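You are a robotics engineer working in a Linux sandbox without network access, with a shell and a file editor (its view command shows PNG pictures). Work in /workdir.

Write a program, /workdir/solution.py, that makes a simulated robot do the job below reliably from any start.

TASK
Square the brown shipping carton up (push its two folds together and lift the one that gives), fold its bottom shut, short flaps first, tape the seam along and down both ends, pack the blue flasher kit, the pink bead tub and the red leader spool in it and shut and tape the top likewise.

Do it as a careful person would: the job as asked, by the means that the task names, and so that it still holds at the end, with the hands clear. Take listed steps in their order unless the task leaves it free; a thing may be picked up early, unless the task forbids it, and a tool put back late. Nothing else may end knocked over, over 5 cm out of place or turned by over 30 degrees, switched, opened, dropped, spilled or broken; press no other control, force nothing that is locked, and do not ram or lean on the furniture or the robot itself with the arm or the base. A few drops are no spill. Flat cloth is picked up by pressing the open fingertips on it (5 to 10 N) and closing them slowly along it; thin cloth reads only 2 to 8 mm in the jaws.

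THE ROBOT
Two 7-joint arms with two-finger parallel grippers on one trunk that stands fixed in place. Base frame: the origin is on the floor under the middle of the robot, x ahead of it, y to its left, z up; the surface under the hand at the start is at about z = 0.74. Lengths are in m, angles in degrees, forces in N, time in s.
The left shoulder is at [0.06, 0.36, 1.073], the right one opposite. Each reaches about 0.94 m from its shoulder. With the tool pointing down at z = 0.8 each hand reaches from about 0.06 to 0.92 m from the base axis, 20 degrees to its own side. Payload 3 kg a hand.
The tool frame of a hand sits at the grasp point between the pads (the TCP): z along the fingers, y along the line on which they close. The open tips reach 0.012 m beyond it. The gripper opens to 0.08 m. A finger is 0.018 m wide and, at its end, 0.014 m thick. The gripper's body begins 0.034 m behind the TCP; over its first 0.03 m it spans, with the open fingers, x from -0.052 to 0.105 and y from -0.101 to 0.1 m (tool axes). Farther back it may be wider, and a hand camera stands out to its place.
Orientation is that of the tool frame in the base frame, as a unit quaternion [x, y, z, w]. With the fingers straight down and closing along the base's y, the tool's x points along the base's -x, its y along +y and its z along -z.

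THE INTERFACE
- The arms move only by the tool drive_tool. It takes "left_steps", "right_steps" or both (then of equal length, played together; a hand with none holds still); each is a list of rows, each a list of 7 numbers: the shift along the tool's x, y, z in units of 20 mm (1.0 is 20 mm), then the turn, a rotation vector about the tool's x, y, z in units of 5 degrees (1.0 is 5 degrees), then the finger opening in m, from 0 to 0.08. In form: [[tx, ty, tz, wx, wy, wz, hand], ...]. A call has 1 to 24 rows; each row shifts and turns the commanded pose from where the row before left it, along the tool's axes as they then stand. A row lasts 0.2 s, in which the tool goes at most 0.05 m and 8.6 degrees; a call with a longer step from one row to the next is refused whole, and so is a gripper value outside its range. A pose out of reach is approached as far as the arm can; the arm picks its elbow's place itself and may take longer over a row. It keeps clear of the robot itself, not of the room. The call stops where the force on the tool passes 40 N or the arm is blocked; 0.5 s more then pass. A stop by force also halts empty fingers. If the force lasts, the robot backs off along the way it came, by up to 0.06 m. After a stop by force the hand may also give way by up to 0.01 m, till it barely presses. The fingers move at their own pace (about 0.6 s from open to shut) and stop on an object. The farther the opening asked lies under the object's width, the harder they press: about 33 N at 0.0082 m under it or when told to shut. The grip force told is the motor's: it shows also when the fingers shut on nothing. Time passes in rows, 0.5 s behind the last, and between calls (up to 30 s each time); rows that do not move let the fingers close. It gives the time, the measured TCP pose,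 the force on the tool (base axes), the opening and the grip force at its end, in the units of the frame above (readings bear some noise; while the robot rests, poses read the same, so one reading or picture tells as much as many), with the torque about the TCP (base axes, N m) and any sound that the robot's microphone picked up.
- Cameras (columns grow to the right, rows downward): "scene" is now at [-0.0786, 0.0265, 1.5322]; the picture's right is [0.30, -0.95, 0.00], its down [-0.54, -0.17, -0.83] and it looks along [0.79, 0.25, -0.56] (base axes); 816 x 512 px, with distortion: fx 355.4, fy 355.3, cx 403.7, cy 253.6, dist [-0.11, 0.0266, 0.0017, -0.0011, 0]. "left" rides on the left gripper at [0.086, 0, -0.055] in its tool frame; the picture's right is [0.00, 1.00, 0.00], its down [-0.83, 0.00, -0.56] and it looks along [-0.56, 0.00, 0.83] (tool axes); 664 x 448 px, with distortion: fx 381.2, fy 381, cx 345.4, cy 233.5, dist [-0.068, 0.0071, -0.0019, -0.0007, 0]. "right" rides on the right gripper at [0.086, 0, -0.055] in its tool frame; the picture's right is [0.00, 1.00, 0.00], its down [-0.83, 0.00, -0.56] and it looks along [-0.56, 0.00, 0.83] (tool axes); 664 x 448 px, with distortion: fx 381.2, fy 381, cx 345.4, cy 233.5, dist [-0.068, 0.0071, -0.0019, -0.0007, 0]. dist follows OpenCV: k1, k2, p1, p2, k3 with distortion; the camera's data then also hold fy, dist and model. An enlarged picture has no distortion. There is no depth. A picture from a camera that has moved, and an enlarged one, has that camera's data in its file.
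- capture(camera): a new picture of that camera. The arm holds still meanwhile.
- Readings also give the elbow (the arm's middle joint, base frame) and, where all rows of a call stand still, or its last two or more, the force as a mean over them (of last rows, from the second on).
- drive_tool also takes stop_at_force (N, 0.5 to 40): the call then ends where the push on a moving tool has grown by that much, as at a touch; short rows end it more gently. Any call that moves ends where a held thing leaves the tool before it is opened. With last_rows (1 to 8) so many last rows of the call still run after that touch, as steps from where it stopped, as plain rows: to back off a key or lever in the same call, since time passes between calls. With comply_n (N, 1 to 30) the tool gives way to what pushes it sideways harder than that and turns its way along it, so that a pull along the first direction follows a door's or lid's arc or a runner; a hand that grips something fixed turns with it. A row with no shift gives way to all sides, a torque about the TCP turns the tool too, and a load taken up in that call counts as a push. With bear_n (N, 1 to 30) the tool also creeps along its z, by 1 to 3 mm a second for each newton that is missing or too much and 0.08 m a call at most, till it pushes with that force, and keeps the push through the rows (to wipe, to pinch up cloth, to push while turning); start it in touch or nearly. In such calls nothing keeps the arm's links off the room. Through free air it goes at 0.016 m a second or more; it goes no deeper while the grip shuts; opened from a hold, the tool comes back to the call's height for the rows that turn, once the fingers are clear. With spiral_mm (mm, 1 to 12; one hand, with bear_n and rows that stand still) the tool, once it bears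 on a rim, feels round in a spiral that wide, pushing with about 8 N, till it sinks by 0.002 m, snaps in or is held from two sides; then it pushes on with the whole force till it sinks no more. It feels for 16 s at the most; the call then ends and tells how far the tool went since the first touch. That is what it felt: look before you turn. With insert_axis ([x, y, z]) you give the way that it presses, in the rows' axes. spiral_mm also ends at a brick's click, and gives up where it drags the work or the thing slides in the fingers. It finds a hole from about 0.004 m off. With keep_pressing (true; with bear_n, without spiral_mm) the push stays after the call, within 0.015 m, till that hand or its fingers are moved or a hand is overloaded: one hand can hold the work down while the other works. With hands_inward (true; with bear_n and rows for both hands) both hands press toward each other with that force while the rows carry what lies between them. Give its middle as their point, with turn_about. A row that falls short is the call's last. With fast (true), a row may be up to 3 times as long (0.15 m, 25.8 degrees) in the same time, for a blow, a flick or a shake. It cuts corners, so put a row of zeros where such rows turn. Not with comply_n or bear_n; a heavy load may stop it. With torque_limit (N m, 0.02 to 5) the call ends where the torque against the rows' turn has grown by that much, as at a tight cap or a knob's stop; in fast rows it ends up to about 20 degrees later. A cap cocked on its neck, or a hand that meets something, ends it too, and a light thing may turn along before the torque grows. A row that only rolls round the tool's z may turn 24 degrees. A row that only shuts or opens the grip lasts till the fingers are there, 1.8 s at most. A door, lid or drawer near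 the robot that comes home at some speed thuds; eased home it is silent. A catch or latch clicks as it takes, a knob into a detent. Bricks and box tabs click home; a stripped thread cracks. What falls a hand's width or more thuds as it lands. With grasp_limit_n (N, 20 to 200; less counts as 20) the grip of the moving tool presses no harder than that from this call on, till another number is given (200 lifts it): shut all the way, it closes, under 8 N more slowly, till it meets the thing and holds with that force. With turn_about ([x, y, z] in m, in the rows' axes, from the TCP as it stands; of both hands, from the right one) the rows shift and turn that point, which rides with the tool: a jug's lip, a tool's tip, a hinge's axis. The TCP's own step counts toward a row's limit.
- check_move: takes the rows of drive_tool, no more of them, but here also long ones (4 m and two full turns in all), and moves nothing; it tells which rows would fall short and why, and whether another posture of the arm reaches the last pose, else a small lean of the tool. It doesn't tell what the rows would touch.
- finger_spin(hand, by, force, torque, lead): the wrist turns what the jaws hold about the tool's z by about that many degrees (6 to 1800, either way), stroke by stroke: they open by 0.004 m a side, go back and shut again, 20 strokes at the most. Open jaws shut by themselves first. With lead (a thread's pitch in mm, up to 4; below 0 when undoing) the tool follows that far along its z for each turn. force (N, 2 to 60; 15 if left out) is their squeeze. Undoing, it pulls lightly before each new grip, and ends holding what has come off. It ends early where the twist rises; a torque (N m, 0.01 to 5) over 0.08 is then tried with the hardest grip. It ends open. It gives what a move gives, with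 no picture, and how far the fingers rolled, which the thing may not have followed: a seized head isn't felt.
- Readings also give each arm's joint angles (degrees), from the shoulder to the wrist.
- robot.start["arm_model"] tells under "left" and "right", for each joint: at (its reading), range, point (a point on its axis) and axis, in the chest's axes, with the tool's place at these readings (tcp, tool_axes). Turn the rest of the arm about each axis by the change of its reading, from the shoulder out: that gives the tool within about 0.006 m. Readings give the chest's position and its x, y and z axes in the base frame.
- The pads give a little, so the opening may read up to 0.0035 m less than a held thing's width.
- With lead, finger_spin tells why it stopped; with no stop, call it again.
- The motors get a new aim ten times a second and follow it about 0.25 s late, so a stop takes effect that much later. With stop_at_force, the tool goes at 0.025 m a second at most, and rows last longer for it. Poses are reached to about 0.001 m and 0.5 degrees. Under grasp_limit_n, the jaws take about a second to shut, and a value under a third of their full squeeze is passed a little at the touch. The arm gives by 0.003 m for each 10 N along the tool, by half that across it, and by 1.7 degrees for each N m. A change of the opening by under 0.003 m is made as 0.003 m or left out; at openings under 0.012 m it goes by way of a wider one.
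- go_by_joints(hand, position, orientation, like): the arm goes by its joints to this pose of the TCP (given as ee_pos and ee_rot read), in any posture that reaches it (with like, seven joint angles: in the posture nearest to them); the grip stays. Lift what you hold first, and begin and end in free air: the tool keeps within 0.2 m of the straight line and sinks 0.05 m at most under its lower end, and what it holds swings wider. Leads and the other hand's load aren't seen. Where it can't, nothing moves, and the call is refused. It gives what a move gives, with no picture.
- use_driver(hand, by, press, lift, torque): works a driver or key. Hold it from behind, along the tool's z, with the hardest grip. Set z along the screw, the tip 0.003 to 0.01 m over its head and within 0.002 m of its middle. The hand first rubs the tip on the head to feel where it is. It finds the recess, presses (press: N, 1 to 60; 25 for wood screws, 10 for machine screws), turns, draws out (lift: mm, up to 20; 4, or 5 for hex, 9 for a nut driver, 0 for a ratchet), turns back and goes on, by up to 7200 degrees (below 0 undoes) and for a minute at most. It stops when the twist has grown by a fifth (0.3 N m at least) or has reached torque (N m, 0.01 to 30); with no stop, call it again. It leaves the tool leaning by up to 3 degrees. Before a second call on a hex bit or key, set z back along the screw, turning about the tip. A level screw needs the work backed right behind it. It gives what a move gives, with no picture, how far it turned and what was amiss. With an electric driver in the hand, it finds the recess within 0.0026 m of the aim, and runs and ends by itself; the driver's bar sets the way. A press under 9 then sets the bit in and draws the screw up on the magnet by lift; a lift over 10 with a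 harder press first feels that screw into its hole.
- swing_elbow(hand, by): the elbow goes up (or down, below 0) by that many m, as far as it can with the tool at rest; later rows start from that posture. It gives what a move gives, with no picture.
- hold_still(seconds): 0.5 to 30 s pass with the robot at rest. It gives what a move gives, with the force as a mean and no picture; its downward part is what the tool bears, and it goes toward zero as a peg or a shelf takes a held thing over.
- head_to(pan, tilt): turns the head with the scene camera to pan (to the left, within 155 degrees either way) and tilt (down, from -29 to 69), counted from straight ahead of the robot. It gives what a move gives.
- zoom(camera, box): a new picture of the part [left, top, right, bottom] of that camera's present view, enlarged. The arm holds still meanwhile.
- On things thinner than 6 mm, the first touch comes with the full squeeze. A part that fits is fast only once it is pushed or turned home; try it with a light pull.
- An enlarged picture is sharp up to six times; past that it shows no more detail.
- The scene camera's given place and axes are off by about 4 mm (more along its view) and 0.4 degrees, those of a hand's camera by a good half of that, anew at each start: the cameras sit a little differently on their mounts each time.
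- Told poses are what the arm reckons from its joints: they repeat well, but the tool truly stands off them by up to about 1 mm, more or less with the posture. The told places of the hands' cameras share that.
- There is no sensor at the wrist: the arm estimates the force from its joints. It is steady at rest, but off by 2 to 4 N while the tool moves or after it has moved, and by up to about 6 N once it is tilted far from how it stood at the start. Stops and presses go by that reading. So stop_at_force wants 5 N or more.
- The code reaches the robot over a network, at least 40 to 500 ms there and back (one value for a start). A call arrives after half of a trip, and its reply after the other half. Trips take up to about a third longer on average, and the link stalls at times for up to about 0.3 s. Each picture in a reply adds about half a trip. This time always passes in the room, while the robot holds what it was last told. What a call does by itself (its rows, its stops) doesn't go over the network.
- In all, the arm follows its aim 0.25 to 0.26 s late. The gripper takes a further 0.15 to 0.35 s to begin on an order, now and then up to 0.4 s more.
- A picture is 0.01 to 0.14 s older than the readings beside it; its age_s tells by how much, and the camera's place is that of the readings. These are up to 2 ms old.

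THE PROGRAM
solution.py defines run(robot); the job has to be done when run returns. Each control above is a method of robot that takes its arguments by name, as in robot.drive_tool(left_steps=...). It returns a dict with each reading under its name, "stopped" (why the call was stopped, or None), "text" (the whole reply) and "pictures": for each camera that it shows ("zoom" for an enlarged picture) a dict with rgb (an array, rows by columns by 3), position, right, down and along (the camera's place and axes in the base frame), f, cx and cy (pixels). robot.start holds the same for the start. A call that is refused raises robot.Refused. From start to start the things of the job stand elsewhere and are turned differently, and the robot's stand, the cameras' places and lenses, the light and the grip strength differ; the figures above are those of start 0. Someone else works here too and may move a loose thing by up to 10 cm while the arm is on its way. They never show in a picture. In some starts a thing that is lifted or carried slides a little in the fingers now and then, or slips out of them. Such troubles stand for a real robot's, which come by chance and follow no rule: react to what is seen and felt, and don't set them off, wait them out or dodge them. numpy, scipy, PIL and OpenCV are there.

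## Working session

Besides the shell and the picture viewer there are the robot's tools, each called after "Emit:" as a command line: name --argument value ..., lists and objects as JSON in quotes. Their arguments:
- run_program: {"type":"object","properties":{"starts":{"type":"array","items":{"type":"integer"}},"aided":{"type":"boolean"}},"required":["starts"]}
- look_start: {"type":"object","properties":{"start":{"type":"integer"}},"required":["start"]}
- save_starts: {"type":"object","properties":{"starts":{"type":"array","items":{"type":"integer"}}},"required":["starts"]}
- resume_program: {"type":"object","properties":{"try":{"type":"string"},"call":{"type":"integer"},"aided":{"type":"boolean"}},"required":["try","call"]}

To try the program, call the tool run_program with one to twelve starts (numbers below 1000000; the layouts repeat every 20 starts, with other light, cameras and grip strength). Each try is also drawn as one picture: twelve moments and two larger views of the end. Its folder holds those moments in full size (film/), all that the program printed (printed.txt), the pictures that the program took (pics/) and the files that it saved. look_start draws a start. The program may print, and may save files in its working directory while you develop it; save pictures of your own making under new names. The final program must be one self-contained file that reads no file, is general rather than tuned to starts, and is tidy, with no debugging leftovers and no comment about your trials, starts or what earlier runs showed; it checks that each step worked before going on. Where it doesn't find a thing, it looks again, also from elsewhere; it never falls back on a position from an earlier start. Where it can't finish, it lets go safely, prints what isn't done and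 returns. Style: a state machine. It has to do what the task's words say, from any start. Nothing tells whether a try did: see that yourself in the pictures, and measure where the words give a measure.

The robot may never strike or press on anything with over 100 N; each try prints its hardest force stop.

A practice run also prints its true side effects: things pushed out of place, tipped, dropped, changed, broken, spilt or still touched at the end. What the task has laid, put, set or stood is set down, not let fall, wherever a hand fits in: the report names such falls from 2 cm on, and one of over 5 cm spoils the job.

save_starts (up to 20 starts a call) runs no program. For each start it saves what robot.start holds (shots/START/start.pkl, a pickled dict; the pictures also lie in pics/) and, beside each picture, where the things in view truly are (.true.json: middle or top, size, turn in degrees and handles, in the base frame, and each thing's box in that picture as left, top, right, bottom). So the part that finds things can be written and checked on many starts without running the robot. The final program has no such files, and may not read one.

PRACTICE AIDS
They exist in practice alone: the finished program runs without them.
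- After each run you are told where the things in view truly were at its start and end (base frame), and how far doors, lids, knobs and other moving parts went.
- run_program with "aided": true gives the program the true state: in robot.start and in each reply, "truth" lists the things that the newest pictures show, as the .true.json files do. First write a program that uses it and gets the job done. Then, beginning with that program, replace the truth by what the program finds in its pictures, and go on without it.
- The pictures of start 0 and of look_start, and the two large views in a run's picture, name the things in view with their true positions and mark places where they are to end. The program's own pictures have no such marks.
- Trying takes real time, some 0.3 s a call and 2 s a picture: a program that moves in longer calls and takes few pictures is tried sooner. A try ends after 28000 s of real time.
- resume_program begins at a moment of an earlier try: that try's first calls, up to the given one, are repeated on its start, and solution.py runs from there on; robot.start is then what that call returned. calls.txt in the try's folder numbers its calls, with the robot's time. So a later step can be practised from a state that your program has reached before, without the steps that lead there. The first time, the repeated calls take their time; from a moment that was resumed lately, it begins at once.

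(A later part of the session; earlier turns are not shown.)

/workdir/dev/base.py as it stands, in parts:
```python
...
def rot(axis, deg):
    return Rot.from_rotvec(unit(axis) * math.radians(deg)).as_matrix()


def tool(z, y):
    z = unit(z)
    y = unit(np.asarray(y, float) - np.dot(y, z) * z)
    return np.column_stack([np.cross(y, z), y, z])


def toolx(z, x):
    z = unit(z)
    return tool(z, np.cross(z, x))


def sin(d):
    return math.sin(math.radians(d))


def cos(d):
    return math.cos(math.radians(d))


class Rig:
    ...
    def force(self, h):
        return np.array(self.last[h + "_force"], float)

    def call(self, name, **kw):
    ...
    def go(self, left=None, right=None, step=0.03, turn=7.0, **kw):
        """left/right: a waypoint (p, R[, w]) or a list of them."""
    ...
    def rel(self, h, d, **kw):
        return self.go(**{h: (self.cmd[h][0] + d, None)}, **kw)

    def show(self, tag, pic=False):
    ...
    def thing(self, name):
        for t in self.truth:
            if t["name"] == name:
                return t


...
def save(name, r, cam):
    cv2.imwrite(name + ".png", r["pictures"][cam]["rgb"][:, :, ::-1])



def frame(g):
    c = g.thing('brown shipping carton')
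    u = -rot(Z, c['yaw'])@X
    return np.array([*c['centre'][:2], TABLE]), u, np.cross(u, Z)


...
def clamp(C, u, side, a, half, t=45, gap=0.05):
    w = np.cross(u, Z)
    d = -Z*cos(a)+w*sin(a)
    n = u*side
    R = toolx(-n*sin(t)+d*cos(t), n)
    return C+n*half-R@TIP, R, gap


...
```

```bash
cd /workdir; ls; ls dev; cat dev/base.py; cat dev/s1.py
```

```text
dev
pics
runs
shots
solution.py
start0
base.py
e1.py
e2.py
k2.py
k3.py
kin.py
meas.py
mont.py
s1.py
sq.py
import math
import numpy as np
import cv2
from scipy.spatial.transform import Rotation as Rot, Slerp

X, Y, Z = np.eye(3)
np.set_printoptions(precision=4, suppress=True, linewidth=200)
TABLE = 0.74


def unit(v):
    v = np.asarray(v, float)
    return v / np.linalg.norm(v)


def rot(axis, deg):
    return Rot.from_rotvec(unit(axis) * math.radians(deg)).as_matrix()


def tool(z, y):
    z = unit(z)
    y = unit(np.asarray(y, float) - np.dot(y, z) * z)
    return np.column_stack([np.cross(y, z), y, z])


def toolx(z, x):
    z = unit(z)
    return tool(z, np.cross(z, x))


def sin(d):
    return math.sin(math.radians(d))


def cos(d):
    return math.cos(math.radians(d))


class Rig:
    def __init__(self, robot):
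        self.robot = robot
        self.last = robot.start
        if "left_ee_pos" not in self.last:
            self.last = robot.hold_still(seconds=0.5)
        self.n = 0
        self.truth = robot.start.get("truth", [])
        self.width = {}
        for h in ("left", "right"):
            self.width[h] = min(0.08, float(self.last[h + "_gripper_width"]))
            if self.last[h + "_grip_force"] > 5:
                self.width[h] = 0.0
        self.cmd = {h: self.pose(h) for h in ("left", "right")}

    def pose(self, h):
        return np.array(self.last[h + "_ee_pos"], float), Rot.from_quat(self.last[h + "_ee_rot"]).as_matrix()

    def force(self, h):
        return np.array(self.last[h + "_force"], float)

    def call(self, name, **kw):
        r = getattr(self.robot, name)(**kw)
        self.n += 1
        if "left_ee_pos" in r:
            self.last = r
        if r.get("truth"):
            self.truth = r["truth"]
        return r

    def go(self, left=None, right=None, step=0.03, turn=7.0, **kw):
        """left/right: a waypoint (p, R[, w]) or a list of them."""
        goals = {h: (g if isinstance(g, list) else [g]) for h, g in (("left", left), ("right", right)) if g is not None}
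        m = max(len(g) for g in goals.values())
        cur = {h: self.cmd[h] for h in goals}
        rows = {h: [] for h in goals}
        for k in range(m):
            n = 1
            st = {}
            for h, gl in goals.items():
                g = gl[min(k, len(gl) - 1)]
                p0, R0 = cur[h]
                p1 = p0 if g[0] is None else np.asarray(g[0], float)
                R1 = R0 if g[1] is None else g[1]
                w = self.width[h] if len(g) < 3 else g[2]
                rv = Rot.from_matrix(R0.T @ R1).as_rotvec()
                n = max(n, math.ceil(np.linalg.norm(p1 - p0) / step), math.ceil(np.degrees(np.linalg.norm(rv)) / turn))
                st[h] = (p0, R0, p1, rv, w)
                self.width[h] = w
                cur[h] = (p1, R1)
            for h, (p0, R0, p1, rv, w) in st.items():
                for i in range(n):
                    R = R0 @ Rot.from_rotvec(rv * i / n).as_matrix()
                    rows[h].append([*(R.T @ (p1 - p0) / n / 0.02), *(np.degrees(rv) / n / 5), w])
        n = len(next(iter(rows.values())))
        for k in range(0, n, 24):
            r = self.call("drive_tool", **{h + "_steps": [[float(a) for a in q] for q in v[k:k + 24]] for h, v in rows.items()}, **kw)
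            if r["stopped"]:
                print("  stopped:", r["stopped"])
                for h in goals:
                    self.cmd[h] = self.pose(h)
                break
        else:
            self.cmd.update(cur)
            for h, (p, R) in cur.items():
                q, S = self.pose(h)
                e, a = np.linalg.norm(p - q), np.degrees(Rot.from_matrix(R.T @ S).magnitude())
                if e > 0.004 or a > 2.5:
                    print("  off:", h, q - p, round(a, 1), self.last[h + "_joint angles"])
        return r

    def rel(self, h, d, **kw):
        return self.go(**{h: (self.cmd[h][0] + d, None)}, **kw)

    def show(self, tag, pic=False):
        if pic:
            r = self.call("capture", camera="scene")
        s = []
        for t in sorted(self.truth, key=lambda t: t["name"]):
            if "now" in t:
                s.append("".join(w[0] for w in t["name"].split()[3:]) + "=%.0f" % t["now"])
            elif t["name"] == "brown shipping carton":
                s.append("C%s y%.0f t%.0f" % (t["centre"], t["yaw"], t["tilt"]))
        print(f"[{self.n}] {tag}: FL {self.force('left')} FR {self.force('right')} |", " ".join(s))

    def thing(self, name):
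        for t in self.truth:
            if t["name"] == name:
                return t


CAM_P = np.array([0.086, 0, -0.055])
CAM_A = np.array([-0.5633, 0, 0.8263])


def aim(target, along, right, dist):
    """Tool pose that puts the hand camera dist from target, looking along `along`."""
    a = unit(along)
    r = unit(np.asarray(right, float) - np.dot(right, a) * a)
    C = np.column_stack([r, np.cross(a, r), a])
    Ct = np.column_stack([Y, np.cross(CAM_A, Y), CAM_A])
    R = C @ Ct.T
    return np.asarray(target) - a * dist - R @ CAM_P, R


def save(name, r, cam):
    cv2.imwrite(name + ".png", r["pictures"][cam]["rgb"][:, :, ::-1])



def frame(g):
    c = g.thing('brown shipping carton')
    u = -rot(Z, c['yaw'])@X
    return np.array([*c['centre'][:2], TABLE]), u, np.cross(u, Z)


TIP = np.array([-0.009, 0, 0.012])


def nest(O,u,th,press,push=0,t=30,gap=0.04):
    zt=-Z*cos(t)+u*sin(t); R=tool(zt,u); m=R[:,1]
    K=O+(-0.112-0.15*cos(th))*u+(0.006+0.15*sin(th))*Z
    d=gap*sin(t)
    A=K-d*Z+u*d*min(math.tan(math.radians(t)),cos(th)/sin(th))
    s=-u*cos(th)+Z*sin(th); n=u*sin(th)+Z*cos(th)
    return (A-0.012*zt+m*gap/2-press*s+push*n,R,gap)


def clamp(C, u, side, a, half, t=45, gap=0.05):
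    w = np.cross(u, Z)
    d = -Z*cos(a)+w*sin(a)
    n = u*side
    R = toolx(-n*sin(t)+d*cos(t), n)
    return C+n*half-R@TIP, R, gap


def brief(g):
    for t in g.truth:
        if t['name'].endswith('wall') or t['name'].endswith('carton'):
            print('   ', t['name'][22:], t['centre'], t.get('yaw'), t.get('tilt'), t.get('axis'), t.get('pivot'))


def clamp2(C, u, side, a, half, t=68, gap=0.05):
    w = np.cross(u, Z)
    d = -Z*cos(a)+w*sin(a)
    n = u*side
    R = toolx(-n*sin(t)+d*cos(t), -d)
    return C+n*half-R@np.array([0.009, 0, 0.012]), R, gap

def nest(O,u,w,th,press,push=0,t=30,gap=0.03):
    zt=-Z*cos(t)+u*sin(t); R=tool(zt,u); m=R[:,1]
    top=0.0015+0.15*sin(th)+0.002
    P=O-0.11*u+0.0015*Z
    s=-u*cos(th)+Z*sin(th); n=-u*sin(th)-Z*cos(th)
    zl=top-gap*sin(t)
    k=(zl-0.0015-0.002*n[2])/sin(th)
    Lw=P+k*s+0.002*n
    return (Lw-0.012*zt+m*gap/2-press*s-push*n,R,gap)

def square1(g):
    g.call('head_to', pan=0, tilt=50)
    D = tool(-Z, Y)
    g.go(left=([0.45, 0.30, 1.1], D), right=([0.45, -0.35, 1.1], D))
    g.show('start',True)
    c = g.thing('brown shipping carton inside')
    u = -rot(Z, c['yaw'])@X; w = np.cross(u, Z)
    O = np.array([*c['top'][:2], TABLE])+0.0445*w
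    RR = toolx(-Z, -u)
    tip = np.array([-0.009,0,0.012]); heel=np.array([0.009,0,0.012])
    def L(a, z, t=0):
        R = toolx(-Z*cos(t)-u*sin(t), u)
        return (O + (a+0.018)*u + z*Z - R@heel, R, 0.04)
    def R(a, z): return (O + a*u + z*Z - RR@tip, RR, 0.04)
    def st(tag, pic=False):
        if pic: g.call('capture',camera='scene')
        a,b=[np.array([u,Z])@(g.pose(h)[0]+g.pose(h)[1]@tip-O) for h in ('left','right')]
        lw=g.thing('brown shipping carton left wall')
        print(g.n,tag,'F %.1f'%((g.force('left')-g.force('right'))@u/2),'Fz %.1f %.1f'%(g.force('left')[2],g.force('right')[2]),a,b,'d %.4f'%np.linalg.norm(a-b),lw and lw['now'])
    g.go(left=[L(0.119,0.15),L(0.119,0.01)], right=[R(-0.268,0.15),R(-0.268,0.01)])
    g.go(left=L(0.119,0.000), right=R(-0.268,0.001),step=0.004)
    e=0.011
    g.go(left=L(0.11-e,0.0),right=R(-0.26+e,0.001), step=0.003); st('sq',True)
    g.go(right=R(-0.26+e,0.016), step=0.002); st('up')
    def ee(a): return np.interp(a,[8,25],[0.011,0.005])
    def arc(a):
        return R(-0.11-0.15*cos(a)+ee(a), 0.001+0.153*sin(a)-0.15*sin(2))
    def left(a):
        return L(0.11-ee(a),0,np.clip(a-40,0,18))
    a0=8
    for a in (15,25,40,55,68):
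        bs=np.linspace(a0,a,7)[1:]
        g.go(right=[arc(b) for b in bs], left=[left(b) for b in bs]); a0=a
        st(f'arc{a}', a in (25,68))
    g.go(right=[arc(b) for b in np.linspace(68,30,8)[1:]])
    st('back')
    g.rel('right', -0.01*u+0.06*Z)
    st('released',True)
    return O,u,w

def run(robot):
    g = Rig(robot)
    O,u,w=square1(g)
    th=g.thing('brown shipping carton left wall')['now']
    c=g.thing('brown shipping carton'); print(c)
    p,R,_=nest(O,u,w,th,0,-0.02)
    g.go(right=[(p+0.05*Z-0.01*u,R,0.03),(p+0.012*Z-0.01*u,R)])
    g.show('pre',True)
    g.go(right=[nest(O,u,w,b,-0.002) for b in np.linspace(th,68,8)])
    g.show('n68')
    g.go(right=nest(O,u,w,68,0.004)); g.show('press',True)
    g.rel('left',0.12*Z+0.08*u); g.show('left gone')
    th=68
    for tgt in (90,105,115,125):
        g.go(right=[nest(O,u,w,b,0.004) for b in np.linspace(th,tgt,8)[1:]])
        g.show(f'n{tgt}')
        g.go(right=[nest(O,u,w,b,-0.004) for b in np.linspace(tgt,tgt-35,8)])
        g.show('rel',tgt==125)
        th=tgt-35
```

```bash
cd /workdir; cat dev/e2.py; cat dev/kin.py; ls runs
```

```text
def run(robot):
    g = Rig(robot)
    g.show('free',True)
    def cen(h):
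        O,u,w=frame(g)
        th=g.thing('brown shipping carton left wall')['now']
        return O+h*Z-u*h*cos(th)/sin(th),u,w
    C,u,w=cen(0.155)
    g.rel('right',0.15*Z-0.05*u)
    g.go(right=([0.5,-0.35,1.05],tool(-Z,Y)),left=([0.5,0.25,1.05],tool(-Z,Y)))
    c0=frame(g)[0]
    R=toolx(-Z*cos(38)-u*sin(38),-u); p=C+0.002*Z-R@TIP
    g.go(left=[(p+0.05*Z,R,0.05),(p+0.006*Z,R)]); g.go(left=(p-0.003*Z,R),step=0.002); f=g.force('left')
    g.go(left=(p-0.003*Z+0.015*w,R),step=0.002); print('## top',f,g.force('left'),frame(g)[0]-c0)
    g.rel('left',0.08*Z)
    def test(tag,f):
        C,u,w=cen(0.09); c0=frame(g)[0]
        both=lambda C,half: dict(left=f(C,u,1,half),right=f(C,u,-1,half))
        g.go(**both(C+0.12*Z,0.15)); g.go(**both(C,0.13)); 
        g.go(**both(C,0.1127),step=0.003); fl,fr=g.force('left'),g.force('right')
        g.go(**both(C-0.015*w,0.1127),step=0.002)
        print('##',tag,fl,fr,frame(g)[0]-c0,g.thing('brown shipping carton')['yaw'],g.thing('brown shipping carton left wall')['now'])
        g.go(**both(C,0.14))
    test('t65',lambda C,u,s,half: clamp2(C,u,s,0,half,65))
    test('t75',lambda C,u,s,half: clamp2(C,u,s,0,half,75))
    test('t65 shut',lambda C,u,s,half: clamp2(C,u,s,0,half,65,0.0))
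    print(g.last['left_joint angles'],g.last['right_joint angles'])
import pickle, sys
sys.path.insert(0,'/workdir/dev')
from base import *
S=pickle.load(open('/workdir/shots/0/start.pkl','rb'))
CH=np.array([0,0,1.0731])
def rodr(a,t):
    K=np.array([[0,-a[2],a[1]],[a[2],0,-a[0]],[-a[1],a[0],0]])
    return np.eye(3)+math.sin(t)*K+(1-math.cos(t))*K@K
class Arm:
    def __init__(s,h):
        m=S['arm_model'][h]; s.at=np.array(m['at']); s.rng=np.array(m['range']); s.pt=np.array(m['point'])+CH
        s.ax=np.array([unit(a) for a in m['axis']]); s.tcp=np.array(m['tcp'])+CH; s.R0=np.array(m['tool_axes']).T
    def fk(s,q):
        R=np.eye(3);t=np.zeros(3);P=[];A=[]
        for i in range(7):
            P.append(R@s.pt[i]+t);A.append(R@s.ax[i])
            r=rodr(s.ax[i],math.radians(q[i]-s.at[i]))
            t=t+R@(s.pt[i]-r@s.pt[i]);R=R@r
        return R@s.tcp+t,R@s.R0,np.array(P),np.array(A)
    def ik(s,p,R,q0,it=60,centre=0.05):
        q=np.array(q0,float); mid=s.rng.mean(1); half=(s.rng[:,1]-s.rng[:,0])/2
        for k in range(it):
            x,Rx,P,A=s.fk(q)
            e=np.r_[p-x,0.3*Rot.from_matrix(R@Rx.T).as_rotvec()]
            J=np.vstack([np.cross(A,x-P).T,0.3*A.T])
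            Ji=J.T@np.linalg.inv(J@J.T+1e-4*np.eye(6))
            g=-((q-mid)/half)**5*centre*10 if k<it-6 else np.zeros(7)
            d=Ji@e+(np.eye(7)-Ji@J)@g
            n=np.abs(d).max()
            if n>0.3:d*=0.3/n
            q=np.clip(q+np.degrees(d),s.rng[:,0],s.rng[:,1])
        x,Rx,P,A=s.fk(q)
        return q,np.linalg.norm(p-x),np.degrees(Rot.from_matrix(R@Rx.T).magnitude()),P
    def follow(s,poses,q0,verbose=True,n=6):
        q=np.array(q0,float);out=[]
        for p,R,*_ in poses:
            x,Rx,_,_=s.fk(q); rv=Rot.from_matrix(R@Rx.T).as_rotvec(); worst=999
            for k in range(1,n+1):
                q,e,a,P=s.ik(x+(p-x)*k/n,Rot.from_rotvec(rv*k/n).as_matrix()@Rx,q,it=14)
                worst=min(worst,np.minimum(q-s.rng[:,0],s.rng[:,1]-q).min())
            if verbose: print(np.round(p,3),np.round(q).astype(int),'err %.4f %.1f margin %.0f'%(e,a,worst),'elbow',np.round(P[3],2),'wrist',np.round(P[5],2))
            out.append((q,e,a,worst))
        return out
LA,RA=Arm('left'),Arm('right')
002_start0
003_start0
004_start0
005_start0
006_start0
007_start0
008_start0
009_start0
009_start13
009_start3
009_start8
010_start0
011_start0
012_start0
013_start0
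014_start0
015_start0
016_start0
017_start0
018_start0
019_start0
020_start0
021_start0
022_start0
023_start0
024_start0
025_start0
026_start0
```

View /workdir/runs/025_start0/film.png

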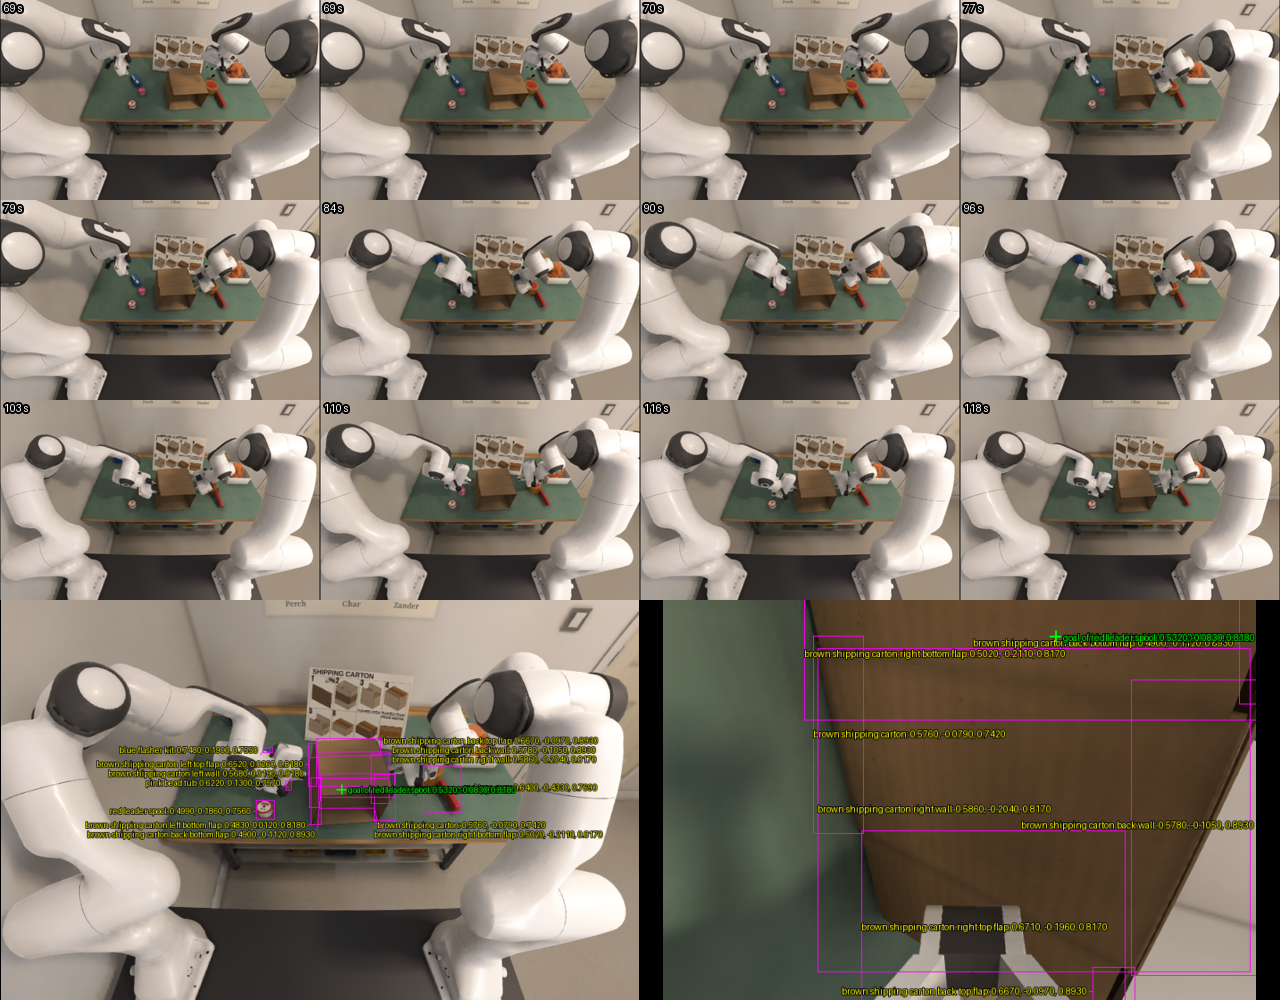

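```bash
cd /workdir; cat runs/025_start0/calls.txt | cut -c1-100 | tail -40; python -c "
import json
for t in json.load(open('shots/0/pics/000_scene.true.json')): print(t)
" | cut -c1-420; ls shots/0/pics
```

```text
25 44.5 s capture
26 46.1 s drive_tool
27 46.5 s capture
28 48.0 s drive_tool
29 50.1 s drive_tool
30 52.9 s drive_tool
31 55.5 s drive_tool
32 58.2 s drive_tool
33 60.5 s drive_tool
34 60.9 s capture
35 62.8 s drive_tool
36 66.1 s drive_tool
37 67.1 s drive_tool
38 68.6 s drive_tool
39 69.0 s capture
40 69.6 s capture
41 74.2 s drive_tool
42 77.1 s drive_tool
43 78.2 s drive_tool
44 78.6 s capture
45 80.9 s drive_tool
46 82.3 s drive_tool
47 84.4 s drive_tool
48 86.9 s drive_tool
49 88.2 s drive_tool
50 89.7 s drive_tool
51 91.2 s drive_tool
52 93.3 s drive_tool
53 96.0 s drive_tool
54 97.2 s drive_tool
55 99.1 s drive_tool
56 100.5 s drive_tool
57 102.7 s drive_tool
58 105.2 s drive_tool
59 106.5 s drive_tool
60 110.0 s drive_tool
61 111.5 s drive_tool
62 113.7 s drive_tool
63 116.1 s drive_tool
64 117.5 s drive_tool
time_s
things
000_left.json
000_left.png
000_left.true.json
000_right.json
000_right.png
000_right.true.json
000_scene.json
000_scene.png
000_scene.true.json
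```

```bash
cd /workdir; python -c "
import json
for t in json.load(open('shots/0/pics/000_scene.true.json'))['things']:
    if 'gun' in t['name'] or 'inside' in t['name']: print(t)
" | cut -c1-700
cat >> dev/base.py <<'E'


ROLLER = np.array([-0.1815, -0.033, 0])


def gun_grasp(g, xg=-0.04):
    t = g.thing('red tape gun')
    G = rot(Z, t['yaw'])
    p = np.array(t['centre']) + G @ np.array([xg, -0.0175, 0])
    return p, toolx(-Z, -G @ X)
E
cat > dev/e3.py <<'E'
def run(robot):
    g = Rig(robot)
    g.show('free',True)
    O,u,w=frame(g)
    g.rel('right',0.15*Z-0.03*u)
    g.go(right=([0.45,-0.35,1.05],tool(-Z,Y),0.06))
    g.show('up',True)
    print(g.thing('red tape gun'))
    p,R=gun_grasp(g)
    g.go(right=[(p+0.1*Z,R,0.06),(p,R)])
    g.go(right=(p,R,0.0)); r=g.call('hold_still',seconds=1); print(r['right_gripper_width'],r['right_force'],r['right_torque'])
    g.go(right=(p+0.05*Z,R),step=0.01); r=g.call('hold_still',seconds=1); print(r['right_gripper_width'],r['right_force'],r['right_torque'])
    g.show('lift',True)
    print(g.thing('red tape gun'))
    print(p+0.05*Z)
    save('h0',g.call('capture',camera='right'),'right')
E
cat dev/base.py dev/e3.py > solution.py
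```

```text
{'name': 'brown shipping carton inside', 'top': [0.543, -0.051, 0.818], 'size': [0.208, 0.138], 'yaw': -85.0}
{'name': 'red tape gun', 'centre': [0.625, -0.404, 0.769], 'size': [0.307, 0.125, 0.058], 'yaw': 8.0, 'tilt': 0, 'foot_top_z': [0.74, 0.798], 'handles': [[0.534, -0.434, 0.769]], 'box': [608, 331, 683, 443]}
```

Emit:
resume_program --try "025_start0" --call 44 --aided true

```text
start 0: the program ran to its end; ended at 99 s after 11 calls; force stops 0; side effects: tape gun is still touched; picture: runs/027_start0/film.png
truly, at the start (base frame, m): brown shipping carton middle [0.587, -0.047, 0.742], turned -85.0 degrees; blue flasher kit middle [0.748, 0.19, 0.755], turned 27.0 degrees; brown shipping carton inside top [0.543, -0.051, 0.818], turned -85.0 degrees; pink bead tub middle [0.622, 0.13, 0.757], turned -90.0 degrees; red leader spool middle [0.499, 0.186, 0.756], turned -101.0 degrees; brown shipping carton back wall middle [0.6, -0.196, 0.751], turned to 178.0 degrees (shut 90.0, open 0.0); brown shipping carton back bottom flap middle [0.512, -0.204, 0.751], turned to 0.0 degrees (shut 90.0, open 0.0); brown shipping carton back top flap middle [0.689, -0.189, 0.751], turned to 0.0 degrees (shut 90.0, open 0.0); brown shipping carton front bottom flap middle [0.499, -0.055, 0.742], turned to 0.0 degrees (shut 90.0, open 0.0); brown shipping carton left wall middle [0.584, -0.012, 0.748], turned to 2.0 degrees (shut 90.0, open 0.0); brown shipping carton left bottom flap middle [0.5, -0.019, 0.748], turned to 0.0 degrees (shut 90.0, open 0.0); brown shipping carton front top flap middle [0.676, -0.039, 0.742], turned to 0.0 degrees (shut 90.0, open 0.0); brown shipping carton left top flap middle [0.669, -0.005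, 0.748], turned to 0.0 degrees (shut 90.0, open 0.0); red tape gun middle [0.625, -0.404, 0.769], turned 8.0 degrees; carton leaflet middle [0.955, -0.16, 0.873], turned -99.0 degrees
truly, at the end (base frame, m): brown shipping carton middle [0.591, -0.082, 0.742], turned -85.0 degrees; blue flasher kit middle [0.748, 0.19, 0.755], turned 27.0 degrees; pink bead tub middle [0.622, 0.13, 0.757], turned -90.0 degrees; red leader spool middle [0.499, 0.186, 0.756], turned -101.0 degrees; red tape gun middle [0.624, -0.406, 0.819], turned 7.0 degrees; brown shipping carton right wall middle [0.601, -0.203, 0.818], turned to 82.6 degrees (shut 90.0, open 0.0); brown shipping carton right bottom flap middle [0.516, -0.21, 0.818], turned to -0.0 degrees (shut 90.0, open 0.0); brown shipping carton left wall middle [0.582, 0.02, 0.818], turned to 82.6 degrees (shut 90.0, open 0.0); brown shipping carton right top flap middle [0.686, -0.196, 0.818], turned to -0.0 degrees (shut 90.0, open 0.0); brown shipping carton left top flap middle [0.667, 0.027, 0.818], turned to 0.0 degrees (shut 90.0, open 0.0); brown shipping carton left bottom flap middle [0.498, 0.013, 0.818], turned to 0.0 degrees (shut 90.0, open 0.0); brown shipping carton back wall middle [0.593, -0.101, 0.894], turned to 97.4 degrees (shut 90.0, open 0.0); brown shipping carton back top flap middle [0.681, -0.094, 0.894], turned to 0.0 degrees (shut 90.0, open 0.0); brown shipping carton back bottom flap middle [0.504, -0.109, 0.894], turned to 0.0 degrees (shut 90.0, open 0.0); orange club t-shirt middle [0.839, -0.636, 0.779], its own corners (two of the hem, then the upper outer ends) [[0.743, -0.651, 0.746], [0.832, -0.669, 0.746], [0.912, -0.699, 0.745], [0.803, -0.554, 0.745]], the middle of its top edge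 [0.938, -0.599, 0.755], 21% lying open; shirt basket middle [0.84, -0.64, 0.772], turned -90.0 degrees
truly, parts that move: brown shipping carton back wall turns from 90 (shut) to 0 (open) degrees: 178 at the start, 97.4 to 178 on the way, 97.4 at the end; brown shipping carton back bottom flap turns from 90 (shut) to 0 (open) degrees: 0 at the start, 0 to 0 on the way, 0 at the end; brown shipping carton back top flap turns from 90 (shut) to 0 (open) degrees: 0 at the start, 0 to 0 on the way, 0 at the end; brown shipping carton front bottom flap turns from 90 (shut) to 0 (open) degrees: 0 at the start, 0 to 0 on the way, 0 at the end; brown shipping carton left wall turns from 90 (shut) to 0 (open) degrees: 2 at the start, 2 to 82.6 on the way, 82.6 at the end; brown shipping carton left bottom flap turns from 90 (shut) to 0 (open) degrees: 0 at the start, 0 to 0 on the way, 0 at the end; brown shipping carton front top flap turns from 90 (shut) to 0 (open) degrees: 0 at the start, 0 to 0.2 on the way, 0.2 at the end; brown shipping carton left top flap turns from 90 (shut) to 0 (open) degrees: 0 at the start, 0 to 0 on the way, 0 at the end
[1] free: FL [1.4 0.2 0.2] FR [-0.3 -0.3  0.2] | C[0.591, -0.082, 0.742] y-85 t0 bbf=0 btf=0 bw=97 fbf=0 ftf=0 lbf=0 ltf=0 lw=83 rbf=-0 rtf=-0 rw=83
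[4] up: FL [1.4 1.4 1. ] FR [ 0.  -0.6 -2.5] | C[0.591, -0.082, 0.742] y-85 t0 bbf=0 btf=0 bw=97 fbf=0 ftf=0 lbf=0 ltf=0 lw=83 rbf=-0 rtf=-0 rw=83
{'name': 'red tape gun', 'centre': [0.625, -0.405, 0.769], 'size': [0.307, 0.125, 0.058], 'yaw': 7.0, 'tilt': 0, 'foot_top_z': [0.74, 0.798], 'handles': [[0.534, -0.434, 0.769]]}
0.0221 [-1.2, -0.8, -0.3] [0.18, 0.07, 0.16]
0.0221 [-0.8, -1.4, -4.4] [-0.04, 0.01, 0.06]
[10] lift: FL [1.  1.4 1.1] FR [-0.8 -1.4 -4.4] | C[0.591, -0.082, 0.742] y-85 t0 bbf=0 btf=0 bw=97 lbf=0 ltf=0 lw=83 rbf=-0 rtf=-0 rw=83
{'name': 'red tape gun', 'centre': [0.624, -0.406, 0.819], 'size': [0.307, 0.125, 0.058], 'yaw': 7.0, 'tilt': 0, 'foot_top_z': [0.79, 0.848], 'handles': [[0.534, -0.434, 0.819]]}
[ 0.5874 -0.4272  0.819 ]
```

```bash
cd /workdir; cat > dev/e3.py <<'E'
def run(robot):
    g = Rig(robot)
    g.show('free',True)
    O,u,w=frame(g)
    th=83
    C=O+0.078*Z-u*0.078*cos(th)/sin(th)
    def gun(P,phi):
        xg=rot(Z,-phi)@u
        R=toolx(-Z,-xg)
        return P-R@ROLLER,R,0.0
    def f(tag):
        print(g.n,tag,'FL',np.array([u,w,Z])@g.force('left'),'FR',np.array([u,w,Z])@g.force('right'),g.last['right_torque'],[l for l in g.last['text'].split('\n') if 'ound' in l or 'tape' in l])
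    P=lambda d,s: C-u*(0.1135+0.012+d)+w*s
    g.go(left=[clamp(C+0.15*Z,u,1,0,0.15),clamp(C,u,1,0,0.125)], right=[(g.cmd['right'][0]+0.05*Z,None),gun(P(0.04,-0.04),0)])
    g.go(left=clamp(C,u,1,0,0.114),right=gun(P(0.01,-0.04),0),step=0.005); f('near')
    save('a0',g.call('capture',camera='scene'),'scene')
    for d in (0.004,0.0,-0.002,-0.004):
        g.go(right=gun(P(d,-0.04),0),step=0.002); f(f'd{d}')
    for s in (-0.03,-0.01,0.01,0.03):
        g.go(right=gun(P(-0.004,s),0),step=0.004); f(f's{s}')
    g.show('end',True)
    save('a1',g.call('zoom',camera='scene',box=[380,150,620,300]),'zoom')
    g.go(right=gun(P(0.03,0.03),0),step=0.004); f('away')
    save('a2',g.call('zoom',camera='scene',box=[380,150,620,300]),'zoom')
    g.show('end',True)
    print([t['name'] for t in g.truth]); print(g.thing('red tape gun'))
E
cat dev/base.py dev/e3.py > solution.py; tail -3 runs/027_start0/calls.txt
```

```text
53 97.4 s hold_still
54 97.8 s capture
55 98.5 s capture
```

Emit:
resume_program --try "027_start0" --call 54 --aided true

```text
start 0: the program ran to its end; ended at 125 s after 17 calls; force stops 0; side effects: tape gun is still touched; picture: runs/028_start0/film.png
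truly, at the start (base frame, m): brown shipping carton middle [0.587, -0.047, 0.742], turned -85.0 degrees; blue flasher kit middle [0.748, 0.19, 0.755], turned 27.0 degrees; brown shipping carton inside top [0.543, -0.051, 0.818], turned -85.0 degrees; pink bead tub middle [0.622, 0.13, 0.757], turned -90.0 degrees; red leader spool middle [0.499, 0.186, 0.756], turned -101.0 degrees; brown shipping carton back wall middle [0.6, -0.196, 0.751], turned to 178.0 degrees (shut 90.0, open 0.0); brown shipping carton back bottom flap middle [0.512, -0.204, 0.751], turned to 0.0 degrees (shut 90.0, open 0.0); brown shipping carton back top flap middle [0.689, -0.189, 0.751], turned to 0.0 degrees (shut 90.0, open 0.0); brown shipping carton front bottom flap middle [0.499, -0.055, 0.742], turned to 0.0 degrees (shut 90.0, open 0.0); brown shipping carton left wall middle [0.584, -0.012, 0.748], turned to 2.0 degrees (shut 90.0, open 0.0); brown shipping carton left bottom flap middle [0.5, -0.019, 0.748], turned to 0.0 degrees (shut 90.0, open 0.0); brown shipping carton front top flap middle [0.676, -0.039, 0.742], turned to 0.0 degrees (shut 90.0, open 0.0); brown shipping carton left top flap middle [0.669, -0.005, 0.748], turned to 0.0 degrees (shut 90.0, open 0.0); red tape gun middle [0.625, -0.404, 0.769], turned 8.0 degrees; carton leaflet middle [0.955, -0.16, 0.873], turned -99.0 degrees
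truly, at the end (base frame, m): brown shipping carton middle [0.619, -0.086, 0.742], turned -83.0 degrees; blue flasher kit middle [0.748, 0.19, 0.755], turned 27.0 degrees; pink bead tub middle [0.622, 0.13, 0.757], turned -90.0 degrees; red leader spool middle [0.499, 0.186, 0.756], turned -101.0 degrees; brown shipping carton left wall middle [0.607, 0.016, 0.818], turned to 82.6 degrees (shut 90.0, open 0.0); brown shipping carton left bottom flap middle [0.523, 0.006, 0.818], turned to 0.0 degrees (shut 90.0, open 0.0); red tape gun middle [0.598, -0.391, 0.818], turned 95.0 degrees; brown shipping carton left top flap middle [0.692, 0.026, 0.818], turned to 0.0 degrees (shut 90.0, open 0.0); brown shipping carton front bottom flap middle [0.531, -0.096, 0.742], turned to 0.0 degrees (shut 90.0, open 0.0); brown shipping carton back wall middle [0.621, -0.105, 0.894], turned to 97.4 degrees (shut 90.0, open 0.0); brown shipping carton back bottom flap middle [0.533, -0.115, 0.894], turned to 0.0 degrees (shut 90.0, open 0.0); brown shipping carton front top flap middle [0.707, -0.076, 0.742], turned to 0.2 degrees (shut 90.0, open 0.0); brown shipping carton back top flap middle [0.71, -0.095, 0.894], turned to 0.0 degrees (shut 90.0, open 0.0); brown shipping carton right wall middle [0.633, -0.206, 0.818], turned to 82.6 degrees (shut 90.0, open 0.0); brown shipping carton right bottom flap middle [0.549, -0.216, 0.818], turned to -0.0 degrees (shut 90.0, open 0.0); brown shipping carton right top flap middle [0.717, -0.197, 0.818], turned to -0.0 degrees (shut 90.0, open 0.0)
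truly, parts that move: brown shipping carton back wall turns from 90 (shut) to 0 (open) degrees: 178 at the start, 91.5 to 178 on the way, 97.4 at the end; brown shipping carton back bottom flap turns from 90 (shut) to 0 (open) degrees: 0 at the start, 0 to 0 on the way, 0 at the end; brown shipping carton back top flap turns from 90 (shut) to 0 (open) degrees: 0 at the start, 0 to 0 on the way, 0 at the end; brown shipping carton front bottom flap turns from 90 (shut) to 0 (open) degrees: 0 at the start, 0 to 0 on the way, 0 at the end; brown shipping carton left wall turns from 90 (shut) to 0 (open) degrees: 2 at the start, 2 to 88.6 on the way, 82.6 at the end; brown shipping carton left bottom flap turns from 90 (shut) to 0 (open) degrees: 0 at the start, 0 to 0 on the way, 0 at the end; brown shipping carton front top flap turns from 90 (shut) to 0 (open) degrees: 0 at the start, 0 to 0.2 on the way, 0.2 at the end; brown shipping carton left top flap turns from 90 (shut) to 0 (open) degrees: 0 at the start, 0 to 0 on the way, 0 at the end
[1] free: FL [1.  1.4 1.1] FR [-0.7 -1.3 -4.4] | C[0.591, -0.082, 0.742] y-85 t0 bbf=0 btf=0 bw=97 lbf=0 ltf=0 lw=83 rbf=-0 rtf=-0 rw=83
3 near FL [1.64   3.0546 1.    ] FR [-3.3871 -0.2963 -5.5   ] [-0.04, -0.23, 0.11] []
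5 d0.004 FL [1.64   3.0546 1.    ] FR [-0.8829 -1.3822 -6.7   ] [-0.29, -0.33, 0.16] []
6 d0.0 FL [1.5404 3.0458 1.1   ] FR [-1.1257 -0.9015 -5.5   ] [-0.25, -0.26, 0.21] []
7 d-0.002 FL [3.8316 3.2463 1.2   ] FR [-3.5552 -1.8168 -4.6   ] [-0.28, -0.27, 0.09] []
8 d-0.004 FL [5.5513 3.0956 1.3   ] FR [-5.3483 -1.9736 -4.6   ] [-0.21, -0.29, 0.05] []
9 s-0.03 FL [5.8589 3.0221 1.2   ] FR [-5.5003 -1.3846 -5.6   ] [-0.37, -0.24, -0.05] []
10 s-0.01 FL [5.6509 3.1043 0.6   ] FR [-5.5438 -0.8866 -5.2   ] [-0.3, -0.26, 0.01] []
11 s0.01 FL [4.8453 3.1342 0.7   ] FR [-4.1404 -0.8642 -4.7   ] [-0.31, -0.17, 0.07] []
12 s0.03 FL [4.265  2.8827 0.7   ] FR [-4.006  -1.2539 -4.1   ] [-0.44, -0.25, -0.04] []
[13] end: FL [2.5 4.5 0.7] FR [-0.9 -4.1 -4.1] | C[0.619, -0.086, 0.742] y-83 t0 bbf=0 btf=0 bw=92 fbf=0 ftf=0 lbf=0 ltf=0 lw=89 rbf=-0 rtf=-0 rw=88
15 away FL [1.9825 2.5826 1.    ] FR [-0.7359 -0.7671 -4.3   ] [-0.19, -0.06, 0.07] []
[17] end: FL [2.4 2.2 1. ] FR [-0.7 -0.8 -4.3] | C[0.619, -0.086, 0.742] y-83 t0 bbf=0 btf=0 bw=97 fbf=0 ftf=0 lbf=0 ltf=0 lw=83 rbf=-0 rtf=-0 rw=83
['brown shipping carton', 'blue flasher kit', 'pink bead tub', 'red leader spool', 'brown shipping carton left wall', 'brown shipping carton left bottom flap', 'red tape gun', 'brown shipping carton left top flap', 'brown shipping carton front bottom flap', 'brown shipping carton back wall', 'brown shipping carton back bottom flap', 'brown shipping carton front top flap', 'brown shipping carton back top flap', 'brown shipping carton right wall', 'brown shipping carton right bottom flap', 'brown shipping carton right top flap']
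{'name': 'red tape gun', 'centre': [0.598, -0.391, 0.818], 'size': [0.307, 0.125, 0.058], 'yaw': 95.0, 'tilt': 1, 'foot_top_z': [0.787, 0.849], 'handles': [[0.623, -0.482, 0.819]]}
```

```bash
cd /workdir; cat dev/mont.py; ls runs/028_start0; python dev/mont.py /tmp/m.png 2 runs/028_start0/a0.png runs/028_start0/a1.png runs/028_start0/a2.png
```

```text
import sys,cv2,numpy as np
out=sys.argv[1]; cols=int(sys.argv[2]); fs=sys.argv[3:]
ims=[cv2.imread(f) for f in fs]
h=max(i.shape[0] for i in ims); w=max(i.shape[1] for i in ims)
t=[]
for f,i in zip(fs,ims):
    a=np.zeros((h,w,3),np.uint8); a[:i.shape[0],:i.shape[1]]=i
    cv2.putText(a,f.split('/')[-1],(5,15),0,0.5,(0,255,255),1); t.append(a)
while len(t)%cols: t.append(np.zeros((h,w,3),np.uint8))
cv2.imwrite(out,np.vstack([np.hstack(t[k:k+cols]) for k in range(0,len(t),cols)]))
a0.png
a1.png
a2.png
calls.txt
film
film.png
pics
printed.txt
solution.py
```

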